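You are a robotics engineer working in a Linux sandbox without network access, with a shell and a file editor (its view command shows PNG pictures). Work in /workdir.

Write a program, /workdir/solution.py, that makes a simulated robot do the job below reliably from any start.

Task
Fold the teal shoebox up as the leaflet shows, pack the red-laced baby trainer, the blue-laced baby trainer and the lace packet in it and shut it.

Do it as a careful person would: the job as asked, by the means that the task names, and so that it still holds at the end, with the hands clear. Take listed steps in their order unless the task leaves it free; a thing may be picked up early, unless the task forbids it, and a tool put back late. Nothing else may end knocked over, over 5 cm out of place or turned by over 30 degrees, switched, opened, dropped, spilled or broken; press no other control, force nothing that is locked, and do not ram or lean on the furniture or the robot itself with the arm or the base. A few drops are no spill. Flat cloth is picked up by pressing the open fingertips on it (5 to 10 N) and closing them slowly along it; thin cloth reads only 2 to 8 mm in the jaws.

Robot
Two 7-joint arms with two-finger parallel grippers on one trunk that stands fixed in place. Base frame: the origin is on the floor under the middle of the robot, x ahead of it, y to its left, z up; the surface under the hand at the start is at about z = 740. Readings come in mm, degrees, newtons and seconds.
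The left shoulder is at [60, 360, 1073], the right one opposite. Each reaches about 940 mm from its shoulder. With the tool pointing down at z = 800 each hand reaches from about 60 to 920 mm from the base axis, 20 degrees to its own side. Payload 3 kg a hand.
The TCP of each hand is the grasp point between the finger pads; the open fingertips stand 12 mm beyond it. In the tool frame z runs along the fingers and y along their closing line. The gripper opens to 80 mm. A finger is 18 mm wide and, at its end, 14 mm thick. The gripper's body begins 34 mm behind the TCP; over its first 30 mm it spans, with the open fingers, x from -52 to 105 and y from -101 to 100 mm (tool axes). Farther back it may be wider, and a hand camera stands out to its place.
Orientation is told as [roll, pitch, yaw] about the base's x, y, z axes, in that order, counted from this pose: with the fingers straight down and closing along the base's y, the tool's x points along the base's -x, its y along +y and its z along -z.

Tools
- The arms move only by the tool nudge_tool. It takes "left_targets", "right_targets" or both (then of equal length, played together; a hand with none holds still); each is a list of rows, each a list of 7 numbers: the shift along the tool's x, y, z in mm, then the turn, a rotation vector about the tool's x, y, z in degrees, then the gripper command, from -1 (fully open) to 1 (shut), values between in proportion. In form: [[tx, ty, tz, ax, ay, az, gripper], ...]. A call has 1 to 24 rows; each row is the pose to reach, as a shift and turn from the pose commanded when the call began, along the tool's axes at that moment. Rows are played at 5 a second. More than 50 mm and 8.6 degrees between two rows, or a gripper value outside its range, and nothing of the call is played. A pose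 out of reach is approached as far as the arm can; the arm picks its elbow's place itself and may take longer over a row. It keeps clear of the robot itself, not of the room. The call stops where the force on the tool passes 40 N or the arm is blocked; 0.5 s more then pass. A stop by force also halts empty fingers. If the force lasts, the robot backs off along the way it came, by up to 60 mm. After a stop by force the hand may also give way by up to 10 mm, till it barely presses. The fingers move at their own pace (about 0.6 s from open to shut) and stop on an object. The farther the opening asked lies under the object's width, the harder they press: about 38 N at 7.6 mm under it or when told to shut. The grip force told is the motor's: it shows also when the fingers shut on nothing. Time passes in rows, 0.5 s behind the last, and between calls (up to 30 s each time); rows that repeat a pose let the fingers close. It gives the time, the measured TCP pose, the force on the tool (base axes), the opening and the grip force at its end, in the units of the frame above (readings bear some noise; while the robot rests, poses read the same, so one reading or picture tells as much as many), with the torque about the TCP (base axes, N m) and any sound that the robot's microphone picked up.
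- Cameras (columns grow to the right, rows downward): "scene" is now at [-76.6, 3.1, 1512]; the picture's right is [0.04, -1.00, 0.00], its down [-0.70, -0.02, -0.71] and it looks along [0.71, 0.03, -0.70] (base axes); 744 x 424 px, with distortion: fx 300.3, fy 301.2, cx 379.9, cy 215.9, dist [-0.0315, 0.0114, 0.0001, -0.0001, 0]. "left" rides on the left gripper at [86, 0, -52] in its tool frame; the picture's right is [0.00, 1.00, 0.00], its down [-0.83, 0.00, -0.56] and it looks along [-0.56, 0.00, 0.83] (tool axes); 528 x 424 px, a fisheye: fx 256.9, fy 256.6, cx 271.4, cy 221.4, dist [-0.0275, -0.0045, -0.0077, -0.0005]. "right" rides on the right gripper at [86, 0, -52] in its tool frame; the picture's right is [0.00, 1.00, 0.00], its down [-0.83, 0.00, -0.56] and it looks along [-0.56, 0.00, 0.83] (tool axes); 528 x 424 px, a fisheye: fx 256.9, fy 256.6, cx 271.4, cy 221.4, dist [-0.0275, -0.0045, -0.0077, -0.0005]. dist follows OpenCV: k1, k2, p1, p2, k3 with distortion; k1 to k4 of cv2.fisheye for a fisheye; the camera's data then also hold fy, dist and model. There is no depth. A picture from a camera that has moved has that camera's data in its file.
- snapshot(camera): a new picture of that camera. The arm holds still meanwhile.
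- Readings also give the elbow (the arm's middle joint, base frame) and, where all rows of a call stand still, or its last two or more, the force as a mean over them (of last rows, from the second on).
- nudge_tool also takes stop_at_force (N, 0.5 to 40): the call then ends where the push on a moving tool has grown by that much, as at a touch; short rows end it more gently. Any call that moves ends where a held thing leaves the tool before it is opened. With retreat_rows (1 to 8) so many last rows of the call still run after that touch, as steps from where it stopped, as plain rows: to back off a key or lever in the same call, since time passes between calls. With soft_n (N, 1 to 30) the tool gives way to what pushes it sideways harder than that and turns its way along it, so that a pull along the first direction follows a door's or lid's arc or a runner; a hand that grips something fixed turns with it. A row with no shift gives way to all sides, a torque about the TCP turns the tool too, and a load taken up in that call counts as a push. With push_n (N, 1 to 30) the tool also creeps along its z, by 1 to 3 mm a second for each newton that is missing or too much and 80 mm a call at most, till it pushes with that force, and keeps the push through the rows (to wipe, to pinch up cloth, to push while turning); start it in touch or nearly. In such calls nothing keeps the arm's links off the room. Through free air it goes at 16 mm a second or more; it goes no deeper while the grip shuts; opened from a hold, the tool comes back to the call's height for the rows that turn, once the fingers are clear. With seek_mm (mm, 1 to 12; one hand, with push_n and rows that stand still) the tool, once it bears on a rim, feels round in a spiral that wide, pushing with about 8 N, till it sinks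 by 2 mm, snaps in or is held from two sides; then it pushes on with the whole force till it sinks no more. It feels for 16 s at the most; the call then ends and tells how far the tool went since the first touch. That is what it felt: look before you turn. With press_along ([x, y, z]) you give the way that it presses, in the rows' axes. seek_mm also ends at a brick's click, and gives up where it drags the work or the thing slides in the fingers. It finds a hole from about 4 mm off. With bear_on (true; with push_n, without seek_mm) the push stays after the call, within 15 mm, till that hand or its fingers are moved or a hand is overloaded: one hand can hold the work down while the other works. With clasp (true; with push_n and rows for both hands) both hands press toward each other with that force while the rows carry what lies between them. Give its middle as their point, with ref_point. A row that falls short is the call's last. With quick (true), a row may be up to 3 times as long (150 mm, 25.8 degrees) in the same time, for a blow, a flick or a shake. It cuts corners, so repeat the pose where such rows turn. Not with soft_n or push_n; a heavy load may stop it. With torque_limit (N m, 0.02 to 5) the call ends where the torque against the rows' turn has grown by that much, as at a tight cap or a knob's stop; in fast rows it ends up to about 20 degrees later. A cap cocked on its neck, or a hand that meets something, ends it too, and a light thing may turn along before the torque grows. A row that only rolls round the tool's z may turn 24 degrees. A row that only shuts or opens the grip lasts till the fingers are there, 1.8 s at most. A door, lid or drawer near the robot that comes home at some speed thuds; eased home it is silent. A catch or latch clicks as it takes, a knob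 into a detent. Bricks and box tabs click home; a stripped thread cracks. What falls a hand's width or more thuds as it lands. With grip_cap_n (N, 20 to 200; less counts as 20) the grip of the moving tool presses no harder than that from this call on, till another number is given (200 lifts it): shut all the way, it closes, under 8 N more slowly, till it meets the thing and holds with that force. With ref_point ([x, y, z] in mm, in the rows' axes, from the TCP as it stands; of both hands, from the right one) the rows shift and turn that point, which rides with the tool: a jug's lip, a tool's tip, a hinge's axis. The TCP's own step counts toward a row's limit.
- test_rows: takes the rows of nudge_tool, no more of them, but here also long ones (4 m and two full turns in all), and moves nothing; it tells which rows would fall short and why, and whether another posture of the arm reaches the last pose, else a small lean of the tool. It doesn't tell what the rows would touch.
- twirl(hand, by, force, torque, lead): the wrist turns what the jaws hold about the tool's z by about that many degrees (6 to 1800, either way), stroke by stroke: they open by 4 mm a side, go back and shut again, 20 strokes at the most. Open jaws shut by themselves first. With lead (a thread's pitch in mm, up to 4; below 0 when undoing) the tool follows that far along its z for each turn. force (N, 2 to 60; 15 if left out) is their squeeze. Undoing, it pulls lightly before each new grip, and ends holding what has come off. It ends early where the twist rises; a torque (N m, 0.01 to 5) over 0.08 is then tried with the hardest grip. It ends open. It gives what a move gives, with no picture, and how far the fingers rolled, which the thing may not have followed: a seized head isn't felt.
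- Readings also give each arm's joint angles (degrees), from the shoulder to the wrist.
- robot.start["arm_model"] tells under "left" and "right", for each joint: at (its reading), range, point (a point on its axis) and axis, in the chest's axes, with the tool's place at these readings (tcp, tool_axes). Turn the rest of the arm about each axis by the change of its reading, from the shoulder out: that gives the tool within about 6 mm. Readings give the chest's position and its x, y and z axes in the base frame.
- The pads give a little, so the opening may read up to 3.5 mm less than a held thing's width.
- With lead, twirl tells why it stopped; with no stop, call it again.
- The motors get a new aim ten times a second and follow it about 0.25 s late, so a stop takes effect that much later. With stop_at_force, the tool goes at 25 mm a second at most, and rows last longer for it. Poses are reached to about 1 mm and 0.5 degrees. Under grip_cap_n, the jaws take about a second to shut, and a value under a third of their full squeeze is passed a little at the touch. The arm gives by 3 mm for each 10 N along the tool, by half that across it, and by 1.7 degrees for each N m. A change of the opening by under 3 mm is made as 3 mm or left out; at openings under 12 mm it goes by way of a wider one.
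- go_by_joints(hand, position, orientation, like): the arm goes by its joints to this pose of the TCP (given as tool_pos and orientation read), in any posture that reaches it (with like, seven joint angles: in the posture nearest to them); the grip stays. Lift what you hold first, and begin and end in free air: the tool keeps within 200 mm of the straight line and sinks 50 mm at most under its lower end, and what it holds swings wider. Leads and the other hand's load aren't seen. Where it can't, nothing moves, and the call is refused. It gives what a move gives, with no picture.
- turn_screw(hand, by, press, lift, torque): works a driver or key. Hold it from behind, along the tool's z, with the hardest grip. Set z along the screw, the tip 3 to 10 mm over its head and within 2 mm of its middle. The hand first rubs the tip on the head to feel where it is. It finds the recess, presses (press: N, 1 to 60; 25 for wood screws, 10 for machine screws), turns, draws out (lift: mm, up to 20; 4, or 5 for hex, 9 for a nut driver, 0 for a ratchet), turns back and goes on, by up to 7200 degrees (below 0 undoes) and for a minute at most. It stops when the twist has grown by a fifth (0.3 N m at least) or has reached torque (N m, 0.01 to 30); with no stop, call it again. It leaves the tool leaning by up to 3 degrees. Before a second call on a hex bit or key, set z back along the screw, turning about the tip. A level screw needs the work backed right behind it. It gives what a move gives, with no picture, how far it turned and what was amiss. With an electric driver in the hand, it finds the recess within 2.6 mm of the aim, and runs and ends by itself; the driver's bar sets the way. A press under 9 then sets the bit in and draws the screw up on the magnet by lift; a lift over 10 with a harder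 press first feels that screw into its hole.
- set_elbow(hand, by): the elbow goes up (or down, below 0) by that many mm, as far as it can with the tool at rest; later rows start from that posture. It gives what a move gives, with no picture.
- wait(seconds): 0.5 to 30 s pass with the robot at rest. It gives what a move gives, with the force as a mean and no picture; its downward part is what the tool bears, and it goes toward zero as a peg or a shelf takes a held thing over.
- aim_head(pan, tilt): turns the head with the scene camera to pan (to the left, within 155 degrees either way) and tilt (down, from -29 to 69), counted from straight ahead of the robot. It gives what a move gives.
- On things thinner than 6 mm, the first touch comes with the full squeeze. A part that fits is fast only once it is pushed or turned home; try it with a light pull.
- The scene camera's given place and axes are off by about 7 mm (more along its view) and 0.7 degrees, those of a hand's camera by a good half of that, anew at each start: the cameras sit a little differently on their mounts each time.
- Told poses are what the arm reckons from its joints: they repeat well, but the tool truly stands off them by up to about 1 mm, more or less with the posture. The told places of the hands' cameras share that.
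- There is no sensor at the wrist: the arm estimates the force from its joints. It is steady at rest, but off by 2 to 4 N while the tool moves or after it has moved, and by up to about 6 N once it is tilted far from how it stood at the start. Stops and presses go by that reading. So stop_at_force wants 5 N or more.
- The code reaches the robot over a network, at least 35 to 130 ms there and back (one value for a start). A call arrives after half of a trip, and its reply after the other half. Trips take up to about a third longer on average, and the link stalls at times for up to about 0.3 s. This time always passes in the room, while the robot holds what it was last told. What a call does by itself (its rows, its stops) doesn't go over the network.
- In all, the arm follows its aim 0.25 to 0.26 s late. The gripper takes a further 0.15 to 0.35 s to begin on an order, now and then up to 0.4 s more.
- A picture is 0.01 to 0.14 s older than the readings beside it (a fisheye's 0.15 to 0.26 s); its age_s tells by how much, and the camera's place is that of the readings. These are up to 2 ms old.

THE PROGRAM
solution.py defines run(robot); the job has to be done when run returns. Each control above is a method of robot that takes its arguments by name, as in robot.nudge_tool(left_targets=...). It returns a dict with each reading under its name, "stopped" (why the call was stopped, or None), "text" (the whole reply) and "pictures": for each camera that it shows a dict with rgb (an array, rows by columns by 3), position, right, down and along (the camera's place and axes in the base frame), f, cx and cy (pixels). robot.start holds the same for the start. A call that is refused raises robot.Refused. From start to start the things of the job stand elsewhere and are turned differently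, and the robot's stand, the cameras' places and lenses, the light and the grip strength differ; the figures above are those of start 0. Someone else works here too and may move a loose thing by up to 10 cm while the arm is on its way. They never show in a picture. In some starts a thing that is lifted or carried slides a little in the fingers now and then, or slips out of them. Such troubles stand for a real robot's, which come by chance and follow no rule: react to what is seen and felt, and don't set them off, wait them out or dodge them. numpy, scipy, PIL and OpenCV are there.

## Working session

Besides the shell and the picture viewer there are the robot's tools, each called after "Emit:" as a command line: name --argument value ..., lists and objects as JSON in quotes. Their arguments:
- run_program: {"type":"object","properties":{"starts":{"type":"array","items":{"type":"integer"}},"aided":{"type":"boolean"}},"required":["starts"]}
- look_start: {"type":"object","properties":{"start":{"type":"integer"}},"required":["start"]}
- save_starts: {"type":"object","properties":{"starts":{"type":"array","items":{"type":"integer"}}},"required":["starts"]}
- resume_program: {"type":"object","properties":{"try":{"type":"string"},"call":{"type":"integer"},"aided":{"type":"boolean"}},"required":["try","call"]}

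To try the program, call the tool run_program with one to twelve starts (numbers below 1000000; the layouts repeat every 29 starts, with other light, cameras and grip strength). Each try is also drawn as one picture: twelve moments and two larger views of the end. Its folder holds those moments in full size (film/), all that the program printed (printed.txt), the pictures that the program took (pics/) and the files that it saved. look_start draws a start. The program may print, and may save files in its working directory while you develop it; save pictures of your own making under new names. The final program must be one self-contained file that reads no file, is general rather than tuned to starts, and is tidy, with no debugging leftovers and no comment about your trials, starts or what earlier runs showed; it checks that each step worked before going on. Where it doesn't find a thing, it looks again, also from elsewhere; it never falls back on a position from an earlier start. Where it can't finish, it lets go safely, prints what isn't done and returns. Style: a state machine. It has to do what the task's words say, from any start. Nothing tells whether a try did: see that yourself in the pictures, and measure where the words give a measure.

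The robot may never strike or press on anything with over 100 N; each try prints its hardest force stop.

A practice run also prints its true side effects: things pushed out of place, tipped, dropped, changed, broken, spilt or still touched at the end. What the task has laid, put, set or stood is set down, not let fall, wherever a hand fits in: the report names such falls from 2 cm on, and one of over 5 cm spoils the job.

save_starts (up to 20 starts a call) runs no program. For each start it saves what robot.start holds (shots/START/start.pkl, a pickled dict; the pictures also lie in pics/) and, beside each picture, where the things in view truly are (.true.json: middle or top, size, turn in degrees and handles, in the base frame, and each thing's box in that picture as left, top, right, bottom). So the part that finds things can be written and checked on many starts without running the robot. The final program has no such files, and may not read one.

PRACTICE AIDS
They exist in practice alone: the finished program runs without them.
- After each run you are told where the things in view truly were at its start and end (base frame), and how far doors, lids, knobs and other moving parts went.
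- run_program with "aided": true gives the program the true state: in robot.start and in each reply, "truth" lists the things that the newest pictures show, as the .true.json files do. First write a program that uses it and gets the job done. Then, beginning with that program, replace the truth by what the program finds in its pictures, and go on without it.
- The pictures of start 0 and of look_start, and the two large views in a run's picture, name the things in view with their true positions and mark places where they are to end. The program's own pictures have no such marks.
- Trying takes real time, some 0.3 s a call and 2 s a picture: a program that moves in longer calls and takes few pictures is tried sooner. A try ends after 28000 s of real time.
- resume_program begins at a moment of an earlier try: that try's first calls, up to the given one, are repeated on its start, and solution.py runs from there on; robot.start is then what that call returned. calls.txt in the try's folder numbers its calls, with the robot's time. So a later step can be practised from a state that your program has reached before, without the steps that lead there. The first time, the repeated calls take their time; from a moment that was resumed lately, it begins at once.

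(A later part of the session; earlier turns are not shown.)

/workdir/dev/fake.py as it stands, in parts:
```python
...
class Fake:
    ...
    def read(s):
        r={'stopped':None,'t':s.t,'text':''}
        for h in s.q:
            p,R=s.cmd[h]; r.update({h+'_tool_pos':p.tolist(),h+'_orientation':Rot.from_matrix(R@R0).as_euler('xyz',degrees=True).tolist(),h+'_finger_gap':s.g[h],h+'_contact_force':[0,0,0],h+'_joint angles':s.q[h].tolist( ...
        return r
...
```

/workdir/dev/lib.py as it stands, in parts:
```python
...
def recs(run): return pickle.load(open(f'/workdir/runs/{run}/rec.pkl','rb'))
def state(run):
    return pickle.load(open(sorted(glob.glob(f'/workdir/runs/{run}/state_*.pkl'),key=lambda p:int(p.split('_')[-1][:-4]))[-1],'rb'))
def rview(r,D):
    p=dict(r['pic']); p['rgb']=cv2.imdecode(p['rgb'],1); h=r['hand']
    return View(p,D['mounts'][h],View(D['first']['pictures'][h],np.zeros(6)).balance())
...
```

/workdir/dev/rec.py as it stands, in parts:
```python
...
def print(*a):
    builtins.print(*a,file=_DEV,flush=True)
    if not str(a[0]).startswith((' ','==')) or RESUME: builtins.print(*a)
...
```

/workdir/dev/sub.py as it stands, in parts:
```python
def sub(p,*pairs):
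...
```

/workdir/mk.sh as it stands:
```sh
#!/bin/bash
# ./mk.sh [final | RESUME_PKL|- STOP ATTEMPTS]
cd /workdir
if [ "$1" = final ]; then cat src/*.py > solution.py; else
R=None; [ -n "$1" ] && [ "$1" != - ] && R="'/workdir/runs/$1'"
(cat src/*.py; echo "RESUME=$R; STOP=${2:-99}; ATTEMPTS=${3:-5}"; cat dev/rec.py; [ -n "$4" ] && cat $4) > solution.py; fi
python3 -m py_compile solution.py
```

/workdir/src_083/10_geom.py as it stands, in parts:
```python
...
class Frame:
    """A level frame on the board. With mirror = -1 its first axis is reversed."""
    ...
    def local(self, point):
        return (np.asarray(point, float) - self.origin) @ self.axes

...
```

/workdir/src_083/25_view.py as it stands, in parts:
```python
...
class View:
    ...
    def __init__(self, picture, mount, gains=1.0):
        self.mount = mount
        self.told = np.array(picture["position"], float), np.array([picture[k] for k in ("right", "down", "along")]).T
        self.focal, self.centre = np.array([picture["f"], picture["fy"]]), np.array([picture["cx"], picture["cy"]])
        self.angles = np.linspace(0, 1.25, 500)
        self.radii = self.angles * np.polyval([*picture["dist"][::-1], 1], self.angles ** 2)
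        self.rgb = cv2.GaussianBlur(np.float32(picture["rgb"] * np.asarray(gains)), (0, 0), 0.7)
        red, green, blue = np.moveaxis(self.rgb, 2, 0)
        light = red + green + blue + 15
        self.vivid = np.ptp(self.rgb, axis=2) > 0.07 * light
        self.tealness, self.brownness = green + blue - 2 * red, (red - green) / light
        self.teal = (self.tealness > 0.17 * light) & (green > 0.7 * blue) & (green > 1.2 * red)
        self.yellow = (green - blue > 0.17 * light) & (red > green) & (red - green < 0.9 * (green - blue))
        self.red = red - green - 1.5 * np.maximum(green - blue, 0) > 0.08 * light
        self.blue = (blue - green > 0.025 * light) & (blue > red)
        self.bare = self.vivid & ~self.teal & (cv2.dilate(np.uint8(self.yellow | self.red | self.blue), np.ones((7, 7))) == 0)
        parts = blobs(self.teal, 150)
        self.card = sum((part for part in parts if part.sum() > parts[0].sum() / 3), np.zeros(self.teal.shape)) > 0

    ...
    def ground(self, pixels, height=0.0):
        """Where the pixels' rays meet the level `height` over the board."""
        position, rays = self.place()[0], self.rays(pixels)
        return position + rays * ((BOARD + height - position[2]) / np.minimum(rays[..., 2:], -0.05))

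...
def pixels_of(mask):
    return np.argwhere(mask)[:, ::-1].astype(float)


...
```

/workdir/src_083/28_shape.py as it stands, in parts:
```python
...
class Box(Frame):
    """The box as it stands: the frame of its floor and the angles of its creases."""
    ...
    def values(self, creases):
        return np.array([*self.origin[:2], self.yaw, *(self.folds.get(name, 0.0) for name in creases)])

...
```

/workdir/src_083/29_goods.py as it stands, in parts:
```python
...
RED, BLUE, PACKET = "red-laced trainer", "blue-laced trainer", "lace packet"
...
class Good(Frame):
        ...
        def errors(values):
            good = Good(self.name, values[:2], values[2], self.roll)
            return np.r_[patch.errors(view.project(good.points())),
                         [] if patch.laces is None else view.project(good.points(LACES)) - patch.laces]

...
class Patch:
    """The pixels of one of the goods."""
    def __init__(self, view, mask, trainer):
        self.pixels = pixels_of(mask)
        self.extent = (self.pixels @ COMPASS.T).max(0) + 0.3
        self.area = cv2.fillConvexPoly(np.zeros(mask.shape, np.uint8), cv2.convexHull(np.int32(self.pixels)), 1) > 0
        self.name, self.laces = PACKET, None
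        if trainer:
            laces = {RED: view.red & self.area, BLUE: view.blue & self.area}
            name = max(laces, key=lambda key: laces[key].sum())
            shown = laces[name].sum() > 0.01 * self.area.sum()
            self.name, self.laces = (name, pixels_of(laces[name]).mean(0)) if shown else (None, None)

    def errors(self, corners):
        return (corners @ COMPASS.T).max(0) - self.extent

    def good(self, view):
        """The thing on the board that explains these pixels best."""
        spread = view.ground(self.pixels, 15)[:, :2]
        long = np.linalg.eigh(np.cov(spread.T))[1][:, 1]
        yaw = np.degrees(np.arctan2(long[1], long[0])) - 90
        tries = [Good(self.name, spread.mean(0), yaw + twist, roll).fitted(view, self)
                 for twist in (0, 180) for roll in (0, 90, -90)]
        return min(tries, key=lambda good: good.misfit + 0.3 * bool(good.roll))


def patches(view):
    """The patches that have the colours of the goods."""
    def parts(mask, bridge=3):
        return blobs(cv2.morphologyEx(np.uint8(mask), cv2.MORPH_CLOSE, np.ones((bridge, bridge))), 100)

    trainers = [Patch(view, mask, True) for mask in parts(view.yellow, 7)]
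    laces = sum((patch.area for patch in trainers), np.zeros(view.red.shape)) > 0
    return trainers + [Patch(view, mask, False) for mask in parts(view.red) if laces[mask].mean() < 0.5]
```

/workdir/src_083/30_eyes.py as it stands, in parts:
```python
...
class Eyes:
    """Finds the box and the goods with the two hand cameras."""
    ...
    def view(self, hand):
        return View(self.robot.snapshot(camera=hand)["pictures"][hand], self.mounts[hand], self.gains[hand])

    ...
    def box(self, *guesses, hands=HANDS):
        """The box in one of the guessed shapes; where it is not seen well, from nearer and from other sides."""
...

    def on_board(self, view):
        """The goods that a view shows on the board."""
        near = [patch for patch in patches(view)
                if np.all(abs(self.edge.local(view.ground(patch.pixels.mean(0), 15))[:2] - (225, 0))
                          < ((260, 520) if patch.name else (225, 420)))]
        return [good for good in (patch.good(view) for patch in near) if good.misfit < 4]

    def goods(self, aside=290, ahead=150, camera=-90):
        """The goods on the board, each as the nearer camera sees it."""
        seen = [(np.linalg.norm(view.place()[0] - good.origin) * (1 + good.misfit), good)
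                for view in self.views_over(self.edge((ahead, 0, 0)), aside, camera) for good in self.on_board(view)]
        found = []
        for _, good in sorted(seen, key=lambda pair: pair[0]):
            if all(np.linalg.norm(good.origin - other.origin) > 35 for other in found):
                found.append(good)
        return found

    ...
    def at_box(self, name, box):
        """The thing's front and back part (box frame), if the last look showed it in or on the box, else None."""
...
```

View /tmp/v.png

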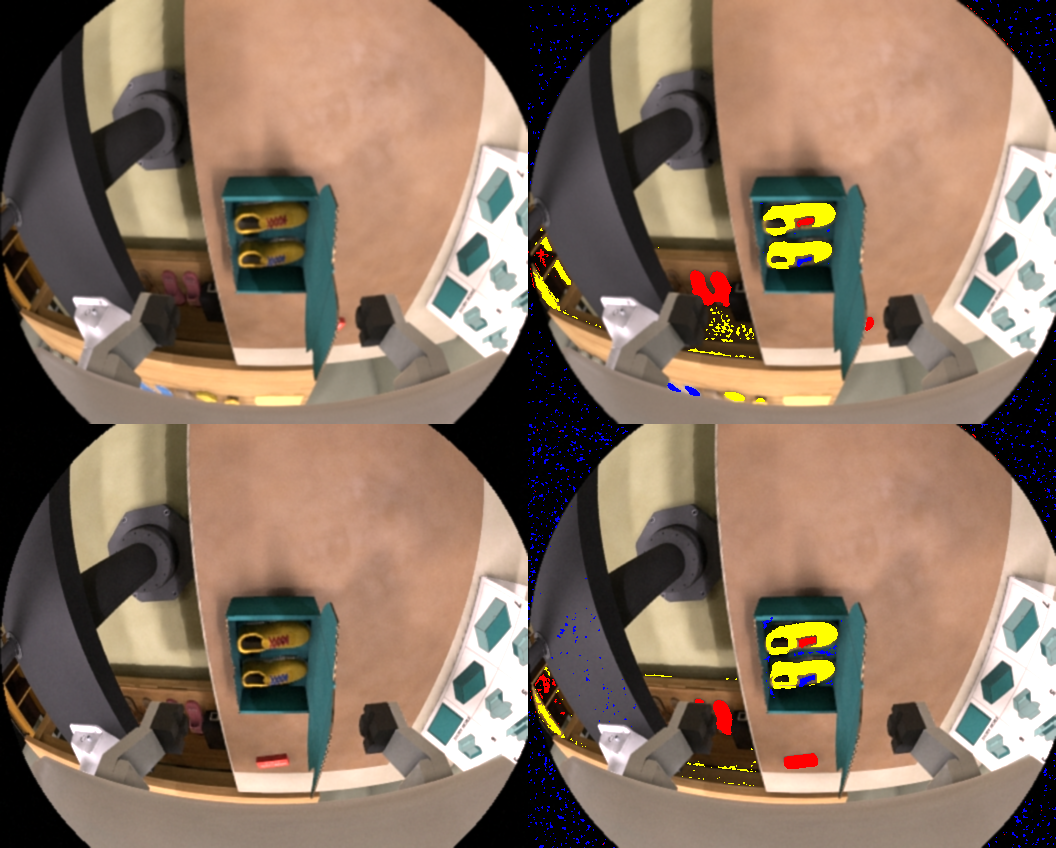

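```bash
cd /workdir && python3 - <<'E'
import sys; sys.path.insert(0,'dev')
from sub import sub
sub('src/25_view.py',("self.blue = (blue - green > 0.025 * light) & (blue > red)","self.blue = (blue - green - 0.4 * np.maximum(green - red, 0) > 0.025 * light) & (blue > red)"))
sub('src/29_goods.py',(('        self.name, self.laces = PACKET, None','    def errors(self, corners)'),'''        self.name, self.laces = PACKET, None
        if trainer:
            self.colours = {RED: pixels_of(view.red & self.area), BLUE: pixels_of(view.blue & self.area)}
            name = max(self.colours, key=lambda key: len(self.colours[key]))
            shown = len(self.colours[name]) > 0.01 * self.area.sum()
            self.name, self.laces = (name, self.colours[name].mean(0)) if shown else (None, None)

    def parted(self, view, mask):
        """This patch of a trainer, or, if it has laces of both colours, its two halves, cut where it is narrowest."""
        fewer, more = sorted(map(len, self.colours.values()))
        if self.name is None or fewer < 0.3 * more:
            return [self]
        red, blue = (np.median(self.colours[name], 0) for name in (RED, BLUE))
        length = np.linalg.norm(blue - red)
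        if length < 8:
            return [self]
        share = (np.dstack(np.indices(mask.shape)[::-1]) - red) @ (blue - red) / length ** 2
        cut = min(np.linspace(0.25, 0.75, 11), key=lambda each: np.sum(abs(share[mask] - each) * length < 1.5))
        return [Patch(view, half, True) for half in (mask & (share < cut), mask & (share >= cut)) if half.sum() > 50]

'''),
("    trainers = [Patch(view, mask, True) for mask in parts(view.yellow, 7)]\n","    trainers = [patch for mask in parts(view.yellow, 7) for patch in Patch(view, mask, True).parted(view, mask)]\n"))
sub('src/30_eyes.py',(('    def on_board(self, view):','    def goods(self'),'''    def over_table(self, view):
        """The patches that lie over the board, or, if it is clear what they show, on the table beside it."""
        return [patch for patch in patches(view)
                if np.all(abs(self.edge.local(view.ground(patch.pixels.mean(0), 15))[:2] - (235, 0))
                          < ((235, 520) if patch.name else (215, 420)))]

    def on_board(self, view):
        """The goods that a view shows on the board."""
        return [good for good in (patch.good(view) for patch in self.over_table(view)) if good.misfit < 4]

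'''),
("near = [patch for patch in patches(view)\n                    if np.all(abs(box.local","near = [patch for patch in self.over_table(view)\n                    if np.all(abs(box.local"))
E
cat > /tmp/a.py <<'E'
exec(open('/workdir/dev/lib.py').read())
GN={RED:'red-laced baby trainer',BLUE:'blue-laced baby trainer',PACKET:'lace packet'}
runs=[p.split('/')[-2] for p in sorted(glob.glob('/workdir/runs/08[3-9]*/rec.pkl')+glob.glob('/workdir/runs/077*/rec.pkl'))]
for run in runs:
    D=state(run); R=recs(run); e=Eyes.__new__(Eyes); e.edge=Frame(*D['edge']); out={k:[] for k in GN}; bad=[]; least=[9,9]
    for i,r in enumerate(R):
        if 'box' in r and r['tag'].startswith(('pack','make')):
            B=Box(*r['box']); e.last=[rview(x,D) for x in R[i-1:i+1]]; T={**R[i-1]['T'],**r['T']}
            for k,n in GN.items():
                o=e.at_box(k,B); t=T.get(n); inside=t is not None and np.all(abs(B.local(t['centre'])[:2])<(85,56))
                if (o is None)==inside: bad.append((r['n'],k[:4],None if o is None else o.round().tolist()))
                elif inside: out[k].append(o[:,0].mean()-B.local(t['centre'])[0])
            for v in e.last:
                for p in e.over_table(v):
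                    if p.name in (RED,BLUE): j=p.name==BLUE; least[j]=min(least[j],len(p.colours[p.name])/p.area.sum())
    print(run,{k[:4]:(round(min(v),1),round(max(v),1)) for k,v in out.items() if v},np.round(least,3),bad)
E
python3 /tmp/a.py
```

```text
077_start12 {'red-': (np.float64(-1.3), np.float64(2.9)), 'blue': (np.float64(-5.2), np.float64(-0.7)), 'lace': (np.float64(0.4), np.float64(0.4))} [0.024 0.04 ] []
077_start17 {'red-': (np.float64(-0.2), np.float64(3.8)), 'blue': (np.float64(-4.8), np.float64(0.5)), 'lace': (np.float64(0.7), np.float64(0.7))} [0.016 0.047] []
077_start4 {'red-': (np.float64(-0.4), np.float64(3.5)), 'blue': (np.float64(-3.5), np.float64(1.3)), 'lace': (np.float64(1.5), np.float64(1.5))} [0.045 0.03 ] []
077_start7 {'red-': (np.float64(-0.6), np.float64(2.6)), 'blue': (np.float64(-4.5), np.float64(-0.3)), 'lace': (np.float64(-1.3), np.float64(-1.3))} [0.043 0.047] []
083_start37 {'red-': (np.float64(-0.7), np.float64(4.2)), 'blue': (np.float64(-4.8), np.float64(0.9)), 'lace': (np.float64(-0.6), np.float64(-0.6))} [0.047 0.052] []
083_start38 {'red-': (np.float64(-0.1), np.float64(3.4)), 'blue': (np.float64(-3.7), np.float64(0.1)), 'lace': (np.float64(0.2), np.float64(0.2))} [0.041 0.044] []
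083_start40 {'red-': (np.float64(-0.2), np.float64(3.6)), 'blue': (np.float64(-3.6), np.float64(0.4)), 'lace': (np.float64(0.1), np.float64(0.1))} [0.047 0.018] []
083_start42 {'red-': (np.float64(-1.4), np.float64(2.7)), 'blue': (np.float64(-4.6), np.float64(0.2)), 'lace': (np.float64(-0.6), np.float64(-0.6))} [0.043 0.047] []
083_start43 {'red-': (np.float64(1.2), np.float64(3.4)), 'blue': (np.float64(-4.4), np.float64(0.5)), 'lace': (np.float64(-0.3), np.float64(-0.3))} [0.039 0.047] []
083_start45 {'red-': (np.float64(1.7), np.float64(4.6)), 'blue': (np.float64(-4.0), np.float64(2.0)), 'lace': (np.float64(1.6), np.float64(1.6))} [0.046 0.044] []
083_start47 {'red-': (np.float64(-1.0), np.float64(1.3)), 'blue': (np.float64(-2.1), np.float64(-1.6))} [0.03 0.04] []
```

```bash
cd /workdir && ./mk.sh - 99 5
```

```text
(no output)
```

Emit:
run_program --starts '[48,50,52,53,54,56,57]' --aided true

```text
start 48: the program ran to its end; ended at 812 s after 474 calls; force stops 1, the hardest at 40 N; side effects: none; picture: runs/084_start48/film.png
truly, at the start (base frame, mm): teal shoebox middle [586.0, 13.0, 747.0], turned -90.0 degrees; red-laced baby trainer middle [766.0, 211.0, 766.0], turned -68.0 degrees; teal shoebox inside top [590.0, 13.0, 748.0], turned -90.0 degrees; blue-laced baby trainer middle [791.0, -260.0, 766.0], turned 22.0 degrees; lace packet middle [659.0, -284.0, 755.0], turned -16.0 degrees; teal shoebox right inner wall middle [585.0, -163.0, 747.0], turned to -0.0 degrees (shut 90.0, open 0.0); teal shoebox right wall top middle [585.0, -133.0, 747.0], turned to -0.0 degrees (shut 90.0, open 0.0); teal shoebox left inner wall middle [587.0, 188.0, 747.0], turned to -0.0 degrees (shut 90.0, open 0.0); teal shoebox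 right front ear middle [503.0, -95.0, 747.0], turned to -0.0 degrees (shut 90.0, open 0.0); teal shoebox left wall top middle [587.0, 158.0, 747.0], turned to -0.0 degrees (shut 90.0, open 0.0); teal shoebox right outer wall middle [586.0, -102.0, 747.0], turned to 0.0 degrees (shut 90.0, open 0.0); teal shoebox left outer wall middle [587.0, 127.0, 747.0], turned to 0.0 degrees (shut 90.0, open 0.0); teal shoebox left front ear middle [504.0, 121.0, 747.0], turned to -0.0 degrees (shut 90.0, open 0.0); teal shoebox left back ear middle [670.0, 120.0, 747.0], turned to 0.0 degrees (shut 90.0, open 0.0); teal shoebox right back ear middle [669.0, -96.0, 747.0], turned to 0.0 degrees (shut 90.0, open 0.0); teal shoebox left lid wing middle [757.0, 110.0, 747.0], turned to 0.0 degrees (shut 90.0, open 0.0)
truly, at the end (base frame, mm): teal shoebox middle [574.0, -13.0, 747.0], turned -88.0 degrees; red-laced baby trainer middle [571.0, 34.0, 768.0], turned -94.0 degrees; teal shoebox inside top [578.0, -13.0, 748.0], turned -88.0 degrees; blue-laced baby trainer middle [575.0, -64.0, 768.0], turned -77.0 degrees; lace packet middle [579.0, -17.0, 757.0], turned -88.0 degrees; teal shoebox left lid wing middle [568.0, 60.0, 823.0], turned to 99.1 degrees (shut 90.0, open 0.0); teal shoebox right lid wing middle [574.0, -90.0, 822.0], turned to 92.5 degrees (shut 90.0, open 0.0); teal shoebox tuck flap middle [517.0, -16.0, 869.0], turned to 44.5 degrees (shut 90.0, open 0.0); teal shoebox left wall top middle [570.0, 70.0, 804.0], turned to 88.0 degrees (shut 90.0, open 0.0); teal shoebox right wall top middle [577.0, -97.0, 804.0], turned to 87.9 degrees (shut 90.0, open 0.0); teal shoebox lid middle [585.0, -13.0, 838.0], turned to 50.5 degrees (shut 90.0, open 0.0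); teal shoebox left outer wall middle [570.0, 72.0, 776.0], turned to 89.6 degrees (shut 90.0, open 0.0); teal shoebox left inner wall middle [570.0, 68.0, 776.0], turned to 92.3 degrees (shut 90.0, open 0.0); teal shoebox right outer wall middle [577.0, -99.0, 776.0], turned to 89.5 degrees (shut 90.0, open 0.0); teal shoebox right inner wall middle [577.0, -94.0, 776.0], turned to 91.5 degrees (shut 90.0, open 0.0); teal shoebox front wall middle [518.0, -16.0, 775.0], turned to 90.9 degrees (shut 90.0, open 0.0)
truly, parts that move: teal shoebox right inner wall turns from 90 (shut) to 0 (open) degrees: -0 at the start, -0 to 105.2 on the way, 91.5 at the end; teal shoebox right wall top turns from 90 (shut) to 0 (open) degrees: -0 at the start, -0.1 to 95.8 on the way, 87.9 at the end; teal shoebox left inner wall turns from 90 (shut) to 0 (open) degrees: -0 at the start, -0 to 105.6 on the way, 92.3 at the end; teal shoebox right front ear turns from 90 (shut) to 0 (open) degrees: -0 at the start, -0 to 172 on the way, 89.5 at the end; teal shoebox left wall top turns from 90 (shut) to 0 (open) degrees: -0 at the start, -0.1 to 103.5 on the way, 88 at the end; teal shoebox right outer wall turns from 90 (shut) to 0 (open) degrees: 0 at the start, -3 to 90.5 on the way, 89.5 at the end; teal shoebox left outer wall turns from 90 (shut) to 0 (open) degrees: 0 at the start, -2.3 to 90.5 on the way, 89.6 at the end; teal shoebox left front ear turns from 90 (shut) to 0 (open) degrees: -0 at the start, -0 to 172 on the way, 89.5 at the end
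A push on the wall ends early: the arm was stopped: stopped in row 1 (left hand): the force on the tool passed its limit at 40 N (the readings are from after the stop); the commanded pose is now the measured one.
Trying to shut the lid: the crease 'lid' is not folded far enough.
Trying to shut the lid: the lid has sprung back with its tuck outside.
Trying to shut the lid: the lid has sprung back with its tuck outside.
Trying to shut the lid: the lid has sprung back with its tuck outside.
Trying to shut the lid: the lid has sprung back with its tuck outside.
Not done: shut the lid.

start 50: the program ran to its end; ended at 576 s after 322 calls; force stops 2, the hardest at 52 N; side effects: none; picture: runs/084_start50/film.png
truly, at the start (base frame, mm): teal shoebox middle [540.0, 15.0, 747.0], turned -89.0 degrees; red-laced baby trainer middle [708.0, 317.0, 766.0], turned 130.0 degrees; teal shoebox inside top [544.0, 15.0, 748.0], turned -89.0 degrees; blue-laced baby trainer middle [692.0, -239.0, 766.0], turned 45.0 degrees; lace packet middle [468.0, -281.0, 755.0], turned 42.0 degrees; teal shoebox left inner wall middle [539.0, 190.0, 747.0], turned to -0.0 degrees (shut 90.0, open 0.0); teal shoebox left wall top middle [539.0, 160.0, 747.0], turned to -0.0 degrees (shut 90.0, open 0.0); teal shoebox left outer wall middle [539.0, 129.0, 747.0], turned to 0.0 degrees (shut 90.0, open 0.0); teal shoebox left front ear middle [456.0, 122.0, 747.0], turned to -0.0 degrees (shut 90.0, open 0.0); teal shoebox left back ear middle [622.0, 123.0, 747.0], turned to 0.0 degrees (shut 90.0, open 0.0); teal shoebox front wall middle [456.0, 14.0, 747.0], turned to 0.0 degrees (shut 90.0, open 0.0); teal shoebox left lid wing middle [709.0, 115.0, 747.0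], turned to 0.0 degrees (shut 90.0, open 0.0); teal shoebox back wall middle [625.0, 15.0, 747.0], turned to -0.0 degrees (shut 90.0, open 0.0); packing kit board middle [615.0, 15.0, 743.0], turned -89.0 degrees; teal shoebox lid middle [708.0, 16.0, 747.0], turned to 0.0 degrees (shut 90.0, open 0.0); teal shoebox right inner wall middle [542.0, -161.0, 747.0], turned to -0.0 degrees (shut 90.0, open 0.0)
truly, at the end (base frame, mm): teal shoebox middle [508.0, -56.0, 747.0], turned -85.0 degrees; red-laced baby trainer middle [709.0, 317.0, 766.0], turned 130.0 degrees; teal shoebox inside top [512.0, -56.0, 748.0], turned -85.0 degrees; blue-laced baby trainer middle [424.0, -5.0, 766.0], turned 173.0 degrees; lace packet middle [469.0, -281.0, 755.0], turned 42.0 degrees; teal shoebox tuck flap middle [525.0, -55.0, 932.0], turned to 22.4 degrees (shut 90.0, open 0.0); teal shoebox right lid wing middle [559.0, -151.0, 859.0], turned to 1.3 degrees (shut 90.0, open 0.0); teal shoebox left lid wing middle [542.0, 46.0, 859.0], turned to -0.0 degrees (shut 90.0, open 0.0); teal shoebox lid middle [551.0, -52.0, 858.0], turned to 12.0 degrees (shut 90.0, open 0.0); teal shoebox right wall top middle [515.0, -140.0, 804.0], turned to 87.6 degrees (shut 90.0, open 0.0); teal shoebox right outer wall middle [515.0, -142.0, 776.0], turned to 89.5 degrees (shut 90.0, open 0.0); teal shoebox right inner wall middle [515.0, -137.0, 776.0], turned to 91.6 degrees (shut 90.0, open 0.0); teal shoebox left back ear middle [532.0, 32.0, 774.0], turned to 84.4 degrees (shut 90.0, open 0.0); teal shoebox left front ear middle [470.0, 25.0, 774.0], turned to 89.4 degrees (shut 90.0, open 0.0); teal shoebox left inner wall middle [493.0, 119.0, 747.0], turned to 0.4 degrees (shut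 90.0, open 0.0); teal shoebox left wall top middle [496.0, 89.0, 747.0], turned to 0.2 degrees (shut 90.0, open 0.0)
truly, parts that move: teal shoebox left inner wall turns from 90 (shut) to 0 (open) degrees: -0 at the start, -0 to 1.8 on the way, 0.4 at the end; teal shoebox left wall top turns from 90 (shut) to 0 (open) degrees: -0 at the start, -0.1 to 1 on the way, 0.2 at the end; teal shoebox left outer wall turns from 90 (shut) to 0 (open) degrees: 0 at the start, -3.8 to 9.9 on the way, 0.3 at the end; teal shoebox left front ear turns from 90 (shut) to 0 (open) degrees: -0 at the start, -0 to 172 on the way, 89.4 at the end; teal shoebox left back ear turns from 90 (shut) to 0 (open) degrees: 0 at the start, -29.3 to 161.6 on the way, 84.4 at the end; teal shoebox front wall turns from 90 (shut) to 0 (open) degrees: 0 at the start, 0 to 126.3 on the way, 89.8 at the end; teal shoebox left lid wing turns from 90 (shut) to 0 (open) degrees: 0 at the start, 0 to 0 on the way, -0 at the end; teal shoebox back wall turns from 90 (shut) to 0 (open) degrees: -0 at the start, -0.1 to 154.5 on the way, 90.7 at the end
Trying to roll and lock the left wall: the arm was stopped: stopped in row 7 (right hand): the force on the tool passed its limit at 52 N (the readings are from after the stop); the commanded pose is now the measured one.
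Trying to roll and lock the left wall: the front wall is not between the fingers.
Trying to roll and lock the left wall: the arm was stopped: stopped in row 7 (right hand): the force on the tool passed its limit at 48 N (the readings are from after the stop); the commanded pose is now the measured one.
Trying to roll and lock the left wall: the box is not to be seen in the shape it should have.
Trying to roll and lock the left wall: the box has not come along.
Not done: roll and lock the left wall; pack the red-laced trainer; pack the blue-laced trainer; make room between the trainers; pack the lace packet; fold the wings in; shut the lid.

start 52: the program ran to its end; ended at 937 s after 558 calls; force stops 0; side effects: none; picture: runs/084_start52/film.png
truly, at the start (base frame, mm): teal shoebox middle [594.0, 19.0, 747.0], turned -141.0 degrees; red-laced baby trainer middle [675.0, 251.0, 766.0], turned 38.0 degrees; teal shoebox inside top [597.0, 15.0, 748.0], turned -141.0 degrees; blue-laced baby trainer middle [747.0, -302.0, 766.0], turned -141.0 degrees; lace packet middle [530.0, -344.0, 755.0], turned 21.0 degrees; teal shoebox left front ear middle [625.0, 151.0, 747.0], turned to -0.0 degrees (shut 90.0, open 0.0); teal shoebox left wall top middle [707.0, 111.0, 747.0], turned to -0.0 degrees (shut 90.0, open 0.0); teal shoebox left outer wall middle [683.0, 91.0, 747.0], turned to 0.0 degrees (shut 90.0, open 0.0); teal shoebox left inner wall middle [730.0, 130.0, 747.0], turned to -0.0 degrees (shut 90.0, open 0.0); teal shoebox front wall middle [541.0, 84.0, 747.0], turned to 0.0 degrees (shut 90.0, open 0.0); teal shoebox left back ear middle [731.0, 23.0, 747.0], turned to 0.0 degrees (shut 90.0, open 0.0); packing kit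 board middle [619.0, -9.0, 743.0], turned -90.0 degrees; teal shoebox right inner wall middle [459.0, -93.0, 747.0], turned to -0.0 degrees (shut 90.0, open 0.0); teal shoebox right back ear middle [564.0, -114.0, 747.0], turned to 0.0 degrees (shut 90.0, open 0.0); teal shoebox right lid wing middle [626.0, -175.0, 747.0], turned to 0.0 degrees (shut 90.0, open 0.0); teal shoebox right wall top middle [482.0, -74.0, 747.0], turned to -0.0 degrees (shut 90.0, open 0.0)
truly, at the end (base frame, mm): teal shoebox right wall top middle [526.0, -67.0, 804.0], turned to 88.2 degrees (shut 90.0, open 0.0); teal shoebox left wall top middle [502.0, 99.0, 804.0], turned to 89.0 degrees (shut 90.0, open 0.0); teal shoebox right lid wing middle [524.0, -59.0, 781.0], turned to 92.7 degrees (shut 90.0, open 0.0); teal shoebox left lid wing middle [502.0, 89.0, 781.0], turned to 101.4 degrees (shut 90.0, open 0.0); teal shoebox right outer wall middle [526.0, -69.0, 776.0], turned to 89.5 degrees (shut 90.0, open 0.0); teal shoebox right inner wall middle [525.0, -64.0, 776.0], turned to 91.1 degrees (shut 90.0, open 0.0); teal shoebox left outer wall middle [501.0, 101.0, 776.0], turned to 89.5 degrees (shut 90.0, open 0.0); teal shoebox left inner wall middle [502.0, 96.0, 776.0], turned to 90.3 degrees (shut 90.0, open 0.0); teal shoebox lid middle [514.0, 16.0, 802.0], turned to 91.3 degrees (shut 90.0, open 0.0); teal shoebox front wall middle [458.0, 8.0, 775.0], turned to 89.4 degrees (shut 90.0, open 0.0); packing kit board middle [620.0, -8.0, 743.0], turned -90.0 degrees
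truly, parts that move: teal shoebox left front ear turns from 90 (shut) to 0 (open) degrees: -0 at the start, -0 to 172 on the way, 89.5 at the end; teal shoebox left wall top turns from 90 (shut) to 0 (open) degrees: -0 at the start, -0.1 to 103.6 on the way, 89 at the end; teal shoebox left outer wall turns from 90 (shut) to 0 (open) degrees: 0 at the start, -2 to 90.5 on the way, 89.5 at the end; teal shoebox left inner wall turns from 90 (shut) to 0 (open) degrees: -0 at the start, -0 to 95.9 on the way, 90.3 at the end; teal shoebox front wall turns from 90 (shut) to 0 (open) degrees: 0 at the start, 0 to 125.4 on the way, 89.4 at the end; teal shoebox left back ear turns from 90 (shut) to 0 (open) degrees: 0 at the start, -34 to 162.2 on the way, 89.5 at the end; teal shoebox right inner wall turns from 90 (shut) to 0 (open) degrees: -0 at the start, -0 to 101.6 on the way, 91.1 at the end; teal shoebox right back ear turns from 90 (shut) to 0 (open) degrees: 0 at the start, -34 to 163.1 on the way, 89.5 at the end
Trying to pack the red-laced trainer: the thing has slipped out of the fingers.
Trying to pack the blue-laced trainer: the thing has slipped out of the fingers.
Trying to pack the blue-laced trainer: the blue-laced trainer does not go down into the box.
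Trying to pack the blue-laced trainer: the blue-laced trainer has shifted in the fingers.
The box is folded, packed and shut.

start 53: the program ran to its end; ended at 840 s after 479 calls; force stops 1, the hardest at 40 N; side effects: none; picture: runs/084_start53/film.png
truly, at the start (base frame, mm): teal shoebox middle [585.0, -25.0, 747.0], turned -90.0 degrees; red-laced baby trainer middle [746.0, 236.0, 766.0], turned -82.0 degrees; teal shoebox inside top [589.0, -25.0, 748.0], turned -90.0 degrees; blue-laced baby trainer middle [738.0, -306.0, 766.0], turned -63.0 degrees; lace packet middle [566.0, -360.0, 755.0], turned 164.0 degrees; teal shoebox left inner wall middle [585.0, 151.0, 747.0], turned to -0.0 degrees (shut 90.0, open 0.0); teal shoebox left wall top middle [585.0, 121.0, 747.0], turned to -0.0 degrees (shut 90.0, open 0.0); teal shoebox left outer wall middle [585.0, 90.0, 747.0], turned to 0.0 degrees (shut 90.0, open 0.0); teal shoebox left back ear middle [668.0, 83.0, 747.0], turned to 0.0 degrees (shut 90.0, open 0.0); teal shoebox right inner wall middle [585.0, -200.0, 747.0], turned to -0.0 degrees (shut 90.0, open 0.0); teal shoebox left front ear middle [502.0, 83.0, 747.0], turned to -0.0 degrees (shut 90.0, open 0.0); teal shoebox right wall top middle [585.0, -170.0, 747.0], turned to -0.0 degrees (shut 90.0, open 0.0); teal shoebox right outer wall middle [585.0, -139.0, 747.0], turned to 0.0 degrees (shut 90.0, open 0.0); teal shoebox left lid wing middle [755.0, 74.0, 747.0], turned to 0.0 degrees (shut 90.0, open 0.0); teal shoebox right back ear middle [668.0, -133.0, 747.0], turned to 0.0 degrees (shut 90.0, open 0.0); teal shoebox right front ear middle [502.0, -133.0, 747.0], turned to -0.0 degrees (shut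 90.0, open 0.0)
truly, at the end (base frame, mm): teal shoebox right wall top middle [551.0, -122.0, 804.0], turned to 88.0 degrees (shut 90.0, open 0.0); teal shoebox left wall top middle [547.0, 46.0, 804.0], turned to 89.1 degrees (shut 90.0, open 0.0); teal shoebox right lid wing middle [550.0, -116.0, 781.0], turned to 89.0 degrees (shut 90.0, open 0.0); teal shoebox left lid wing middle [547.0, 34.0, 781.0], turned to 103.3 degrees (shut 90.0, open 0.0); teal shoebox left outer wall middle [547.0, 48.0, 776.0], turned to 89.5 degrees (shut 90.0, open 0.0); teal shoebox right outer wall middle [551.0, -124.0, 776.0], turned to 89.5 degrees (shut 90.0, open 0.0); teal shoebox right inner wall middle [551.0, -119.0, 776.0], turned to 91.3 degrees (shut 90.0, open 0.0); teal shoebox left inner wall middle [547.0, 43.0, 776.0], turned to 90.1 degrees (shut 90.0, open 0.0); teal shoebox lid middle [549.0, -38.0, 802.0], turned to 91.3 degrees (shut 90.0, open 0.0); teal shoebox front wall middle [493.0, -39.0, 775.0], turned to 89.4 degrees (shut 90.0, open 0.0); packing kit board middle [661.0, -25.0, 743.0], turned -90.0 degrees
truly, parts that move: teal shoebox left inner wall turns from 90 (shut) to 0 (open) degrees: -0 at the start, -0 to 97.3 on the way, 90.1 at the end; teal shoebox left wall top turns from 90 (shut) to 0 (open) degrees: -0 at the start, -0.1 to 103.5 on the way, 89.1 at the end; teal shoebox left outer wall turns from 90 (shut) to 0 (open) degrees: 0 at the start, -1.9 to 90.5 on the way, 89.5 at the end; teal shoebox left back ear turns from 90 (shut) to 0 (open) degrees: 0 at the start, -29.5 to 162.7 on the way, 89.5 at the end; teal shoebox right inner wall turns from 90 (shut) to 0 (open) degrees: -0 at the start, -0 to 106.3 on the way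, 91.3 at the end; teal shoebox left front ear turns from 90 (shut) to 0 (open) degrees: -0 at the start, -0 to 172 on the way, 89.5 at the end; teal shoebox right wall top turns from 90 (shut) to 0 (open) degrees: -0 at the start, -0.2 to 88.2 on the way, 88 at the end; teal shoebox right outer wall turns from 90 (shut) to 0 (open) degrees: 0 at the start, -2.4 to 90.6 on the way, 89.5 at the end
Trying to raise the back wall: the arm was stopped: stopped in row 21 (right hand): the force on the tool passed its limit at 40 N (the readings are from after the stop); the commanded pose is now the measured one.
Trying to pack the blue-laced trainer: the blue-laced trainer has shifted in the fingers.
The box is folded, packed and shut.

start 54: the program ran to its end; ended at 767 s after 418 calls; force stops 0; side effects: none; picture: runs/084_start54/film.png
truly, at the start (base frame, mm): teal shoebox middle [545.0, -11.0, 747.0], turned -90.0 degrees; red-laced baby trainer middle [760.0, 163.0, 766.0], turned -73.0 degrees; teal shoebox inside top [549.0, -11.0, 748.0], turned -90.0 degrees; blue-laced baby trainer middle [747.0, -236.0, 766.0], turned -142.0 degrees; lace packet middle [487.0, -364.0, 755.0], turned 81.0 degrees; teal shoebox right inner wall middle [543.0, -187.0, 747.0], turned to -0.0 degrees (shut 90.0, open 0.0); teal shoebox right wall top middle [544.0, -157.0, 747.0], turned to -0.0 degrees (shut 90.0, open 0.0); teal shoebox right outer wall middle [544.0, -126.0, 747.0], turned to 0.0 degrees (shut 90.0, open 0.0); teal shoebox right back ear middle [627.0, -120.0, 747.0], turned to 0.0 degrees (shut 90.0, open 0.0); teal shoebox left inner wall middle [546.0, 164.0, 747.0], turned to -0.0 degrees (shut 90.0, open 0.0); teal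 shoebox left back ear middle [628.0, 96.0, 747.0], turned to 0.0 degrees (shut 90.0, open 0.0); teal shoebox left wall top middle [546.0, 134.0, 747.0], turned to -0.0 degrees (shut 90.0, open 0.0); teal shoebox right front ear middle [461.0, -119.0, 747.0], turned to -0.0 degrees (shut 90.0, open 0.0); teal shoebox right lid wing middle [714.0, -111.0, 747.0], turned to 0.0 degrees (shut 90.0, open 0.0); teal shoebox left lid wing middle [715.0, 86.0, 747.0], turned to 0.0 degrees (shut 90.0, open 0.0); teal shoebox left outer wall middle [545.0, 103.0, 747.0], turned to 0.0 degrees (shut 90.0, open 0.0)
truly, at the end (base frame, mm): teal shoebox right wall top middle [512.0, -128.0, 804.0], turned to 88.2 degrees (shut 90.0, open 0.0); teal shoebox left wall top middle [514.0, 39.0, 804.0], turned to 88.0 degrees (shut 90.0, open 0.0); teal shoebox right lid wing middle [512.0, -122.0, 781.0], turned to 89.0 degrees (shut 90.0, open 0.0); teal shoebox left lid wing middle [513.0, 29.0, 781.0], turned to 101.0 degrees (shut 90.0, open 0.0); teal shoebox right outer wall middle [512.0, -130.0, 776.0], turned to 89.5 degrees (shut 90.0, open 0.0); teal shoebox right inner wall middle [512.0, -125.0, 776.0], turned to 91.0 degrees (shut 90.0, open 0.0); teal shoebox left outer wall middle [514.0, 42.0, 776.0], turned to 89.5 degrees (shut 90.0, open 0.0); teal shoebox left inner wall middle [514.0, 37.0, 776.0], turned to 91.6 degrees (shut 90.0, open 0.0); teal shoebox lid middle [514.0, -44.0, 802.0], turned to 91.3 degrees (shut 90.0, open 0.0); teal shoebox front wall middle [457.0, -44.0, 775.0], turned to 89.4 degrees (shut 90.0, open 0.0); packing kit board middle [620.0, -12.0, 743.0], turned -90.0 degrees
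truly, parts that move: teal shoebox right inner wall turns from 90 (shut) to 0 (open) degrees: -0 at the start, -0 to 100.6 on the way, 91 at the end; teal shoebox right wall top turns from 90 (shut) to 0 (open) degrees: -0 at the start, -0.1 to 94.9 on the way, 88.2 at the end; teal shoebox right outer wall turns from 90 (shut) to 0 (open) degrees: 0 at the start, -2.9 to 90.5 on the way, 89.5 at the end; teal shoebox right back ear turns from 90 (shut) to 0 (open) degrees: 0 at the start, -31.3 to 164.2 on the way, 89.5 at the end; teal shoebox left inner wall turns from 90 (shut) to 0 (open) degrees: -0 at the start, -0 to 105.1 on the way, 91.6 at the end; teal shoebox left back ear turns from 90 (shut) to 0 (open) degrees: 0 at the start, -31.2 to 163 on the way, 89.5 at the end; teal shoebox left wall top turns from 90 (shut) to 0 (open) degrees: -0 at the start, -0.1 to 103.5 on the way, 88 at the end; teal shoebox right front ear turns from 90 (shut) to 0 (open) degrees: -0 at the start, -0 to 172 on the way, 89.5 at the end
The box is folded, packed and shut.

start 56: the program ran to its end; ended at 811 s after 437 calls; force stops 0; side effects: none; picture: runs/084_start56/film.png
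truly, at the start (base frame, mm): teal shoebox middle [533.0, 36.0, 747.0], turned -90.0 degrees; red-laced baby trainer middle [722.0, 330.0, 766.0], turned 127.0 degrees; teal shoebox inside top [537.0, 36.0, 748.0], turned -90.0 degrees; blue-laced baby trainer middle [698.0, -240.0, 766.0], turned 117.0 degrees; lace packet middle [436.0, -264.0, 755.0], turned -146.0 degrees; teal shoebox left inner wall middle [533.0, 211.0, 747.0], turned to -0.0 degrees (shut 90.0, open 0.0); teal shoebox left wall top middle [533.0, 181.0, 747.0], turned to -0.0 degrees (shut 90.0, open 0.0); teal shoebox right inner wall middle [533.0, -140.0, 747.0], turned to -0.0 degrees (shut 90.0, open 0.0); teal shoebox left outer wall middle [533.0, 150.0, 747.0], turned to 0.0 degrees (shut 90.0, open 0.0); teal shoebox right wall top middle [533.0, -109.0, 747.0], turned to -0.0 degrees (shut 90.0, open 0.0); teal shoebox left back ear middle [616.0, 144.0, 747.0], turned to 0.0 degrees (shut 90.0, open 0.0); teal shoebox right back ear middle [616.0, -72.0, 747.0], turned to 0.0 degrees (shut 90.0, open 0.0); teal shoebox right outer wall middle [533.0, -79.0, 747.0], turned to 0.0 degrees (shut 90.0, open 0.0); teal shoebox left front ear middle [450.0, 144.0, 747.0], turned to -0.0 degrees (shut 90.0, open 0.0); teal shoebox right lid wing middle [703.0, -63.0, 747.0], turned to 0.0 degrees (shut 90.0, open 0.0); teal shoebox left lid wing middle [703.0, 135.0, 747.0], turned to 0.0 degrees (shut 90.0, open 0.0)
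truly, at the end (base frame, mm): teal shoebox right wall top middle [531.0, -98.0, 804.0], turned to 88.5 degrees (shut 90.0, open 0.0); teal shoebox left wall top middle [524.0, 69.0, 804.0], turned to 88.0 degrees (shut 90.0, open 0.0); teal shoebox right lid wing middle [529.0, -91.0, 781.0], turned to 92.8 degrees (shut 90.0, open 0.0); teal shoebox left lid wing middle [523.0, 61.0, 781.0], turned to 96.4 degrees (shut 90.0, open 0.0); teal shoebox right outer wall middle [531.0, -100.0, 776.0], turned to 89.5 degrees (shut 90.0, open 0.0); teal shoebox left outer wall middle [524.0, 72.0, 776.0], turned to 89.6 degrees (shut 90.0, open 0.0); teal shoebox right inner wall middle [530.0, -95.0, 776.0], turned to 90.8 degrees (shut 90.0, open 0.0); teal shoebox left inner wall middle [524.0, 67.0, 776.0], turned to 92.2 degrees (shut 90.0, open 0.0); teal shoebox lid middle [527.0, -14.0, 802.0], turned to 91.1 degrees (shut 90.0, open 0.0); teal shoebox front wall middle [471.0, -17.0, 775.0], turned to 89.3 degrees (shut 90.0, open 0.0); packing kit board middle [609.0, 36.0, 743.0], turned -90.0 degrees
truly, parts that move: teal shoebox left inner wall turns from 90 (shut) to 0 (open) degrees: -0 at the start, -0 to 98.9 on the way, 92.2 at the end; teal shoebox left wall top turns from 90 (shut) to 0 (open) degrees: -0 at the start, -0.1 to 103.6 on the way, 88 at the end; teal shoebox right inner wall turns from 90 (shut) to 0 (open) degrees: -0 at the start, -0 to 103.1 on the way, 90.8 at the end; teal shoebox left outer wall turns from 90 (shut) to 0 (open) degrees: 0 at the start, -3.3 to 90.5 on the way, 89.6 at the end; teal shoebox right wall top turns from 90 (shut) to 0 (open) degrees: -0 at the start, -0.2 to 100.6 on the way, 88.5 at the end; teal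 shoebox left back ear turns from 90 (shut) to 0 (open) degrees: 0 at the start, -35.8 to 164.4 on the way, 89.5 at the end; teal shoebox right back ear turns from 90 (shut) to 0 (open) degrees: 0 at the start, -35.9 to 163.8 on the way, 89.5 at the end; teal shoebox right outer wall turns from 90 (shut) to 0 (open) degrees: 0 at the start, -3.1 to 90.5 on the way, 89.5 at the end
The box is folded, packed and shut.

start 57: the program ran to its end; ended at 719 s after 404 calls; force stops 0; side effects: none; picture: runs/084_start57/film.png
truly, at the start (base frame, mm): teal shoebox middle [691.0, -36.0, 747.0], turned 42.0 degrees; red-laced baby trainer middle [738.0, 318.0, 766.0], turned -176.0 degrees; teal shoebox inside top [688.0, -33.0, 748.0], turned 42.0 degrees; blue-laced baby trainer middle [702.0, -248.0, 766.0], turned 84.0 degrees; lace packet middle [569.0, -352.0, 755.0], turned -34.0 degrees; teal shoebox tuck flap middle [524.0, 148.0, 747.0], turned to 0.0 degrees (shut 90.0, open 0.0); teal shoebox lid middle [578.0, 88.0, 747.0], turned to 0.0 degrees (shut 90.0, open 0.0); teal shoebox right lid wing middle [650.0, 156.0, 747.0], turned to 0.0 degrees (shut 90.0, open 0.0); teal shoebox left lid wing middle [504.0, 23.0, 747.0], turned to 0.0 degrees (shut 90.0, open 0.0); teal shoebox back wall middle [634.0, 27.0, 747.0], turned to -0.0 degrees (shut 90.0, open 0.0); teal shoebox right back ear middle [715.0, 98.0, 747.0], turned to 0.0 degrees (shut 90.0, open 0.0); packing kit board middle [661.0, 14.0, 743.0], turned -89.0 degrees; teal shoebox left back ear middle [555.0, -47.0, 747.0], turned to 0.0 degrees (shut 90.0, open 0.0); teal shoebox left inner wall middle [561.0, -154.0, 747.0], turned to -0.0 degrees (shut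 90.0, open 0.0); teal shoebox left wall top middle [583.0, -134.0, 747.0], turned to -0.0 degrees (shut 90.0, open 0.0); teal shoebox left outer wall middle [606.0, -113.0, 747.0], turned to 0.0 degrees (shut 90.0, open 0.0)
truly, at the end (base frame, mm): teal shoebox right wall top middle [556.0, -87.0, 804.0], turned to 87.9 degrees (shut 90.0, open 0.0); teal shoebox left wall top middle [549.0, 81.0, 804.0], turned to 88.4 degrees (shut 90.0, open 0.0); teal shoebox right lid wing middle [555.0, -80.0, 781.0], turned to 90.5 degrees (shut 90.0, open 0.0); teal shoebox left lid wing middle [549.0, 71.0, 781.0], turned to 100.1 degrees (shut 90.0, open 0.0); teal shoebox right outer wall middle [556.0, -89.0, 776.0], turned to 89.5 degrees (shut 90.0, open 0.0); teal shoebox right inner wall middle [556.0, -84.0, 776.0], turned to 91.4 degrees (shut 90.0, open 0.0); teal shoebox left outer wall middle [549.0, 83.0, 776.0], turned to 89.6 degrees (shut 90.0, open 0.0); teal shoebox left inner wall middle [549.0, 78.0, 776.0], turned to 91.8 degrees (shut 90.0, open 0.0); teal shoebox lid middle [553.0, -3.0, 802.0], turned to 91.2 degrees (shut 90.0, open 0.0); teal shoebox front wall middle [496.0, -5.0, 775.0], turned to 89.4 degrees (shut 90.0, open 0.0); packing kit board middle [662.0, 14.0, 743.0], turned -89.0 degrees
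truly, parts that move: teal shoebox tuck flap turns from 90 (shut) to 0 (open) degrees: 0 at the start, 0 to 113.3 on the way, 88.2 at the end; teal shoebox lid turns from 90 (shut) to 0 (open) degrees: 0 at the start, -2.9 to 91.3 on the way, 91.2 at the end; teal shoebox right lid wing turns from 90 (shut) to 0 (open) degrees: 0 at the start, 0 to 172 on the way, 90.5 at the end; teal shoebox left lid wing turns from 90 (shut) to 0 (open) degrees: 0 at the start, 0 to 172 on the way, 100.1 at the end; teal shoebox back wall turns from 90 (shut) to 0 (open) degrees: -0 at the start, -0.1 to 155 on the way, 91.3 at the end; teal shoebox right back ear turns from 90 (shut) to 0 (open) degrees: 0 at the start, -31 to 162.4 on the way, 89.5 at the end; teal shoebox left back ear turns from 90 (shut) to 0 (open) degrees: 0 at the start, -30.9 to 163.4 on the way, 89.5 at the end; teal shoebox left inner wall turns from 90 (shut) to 0 (open) degrees: -0 at the start, -0 to 105.8 on the way, 91.8 at the end
The box is folded, packed and shut.
```

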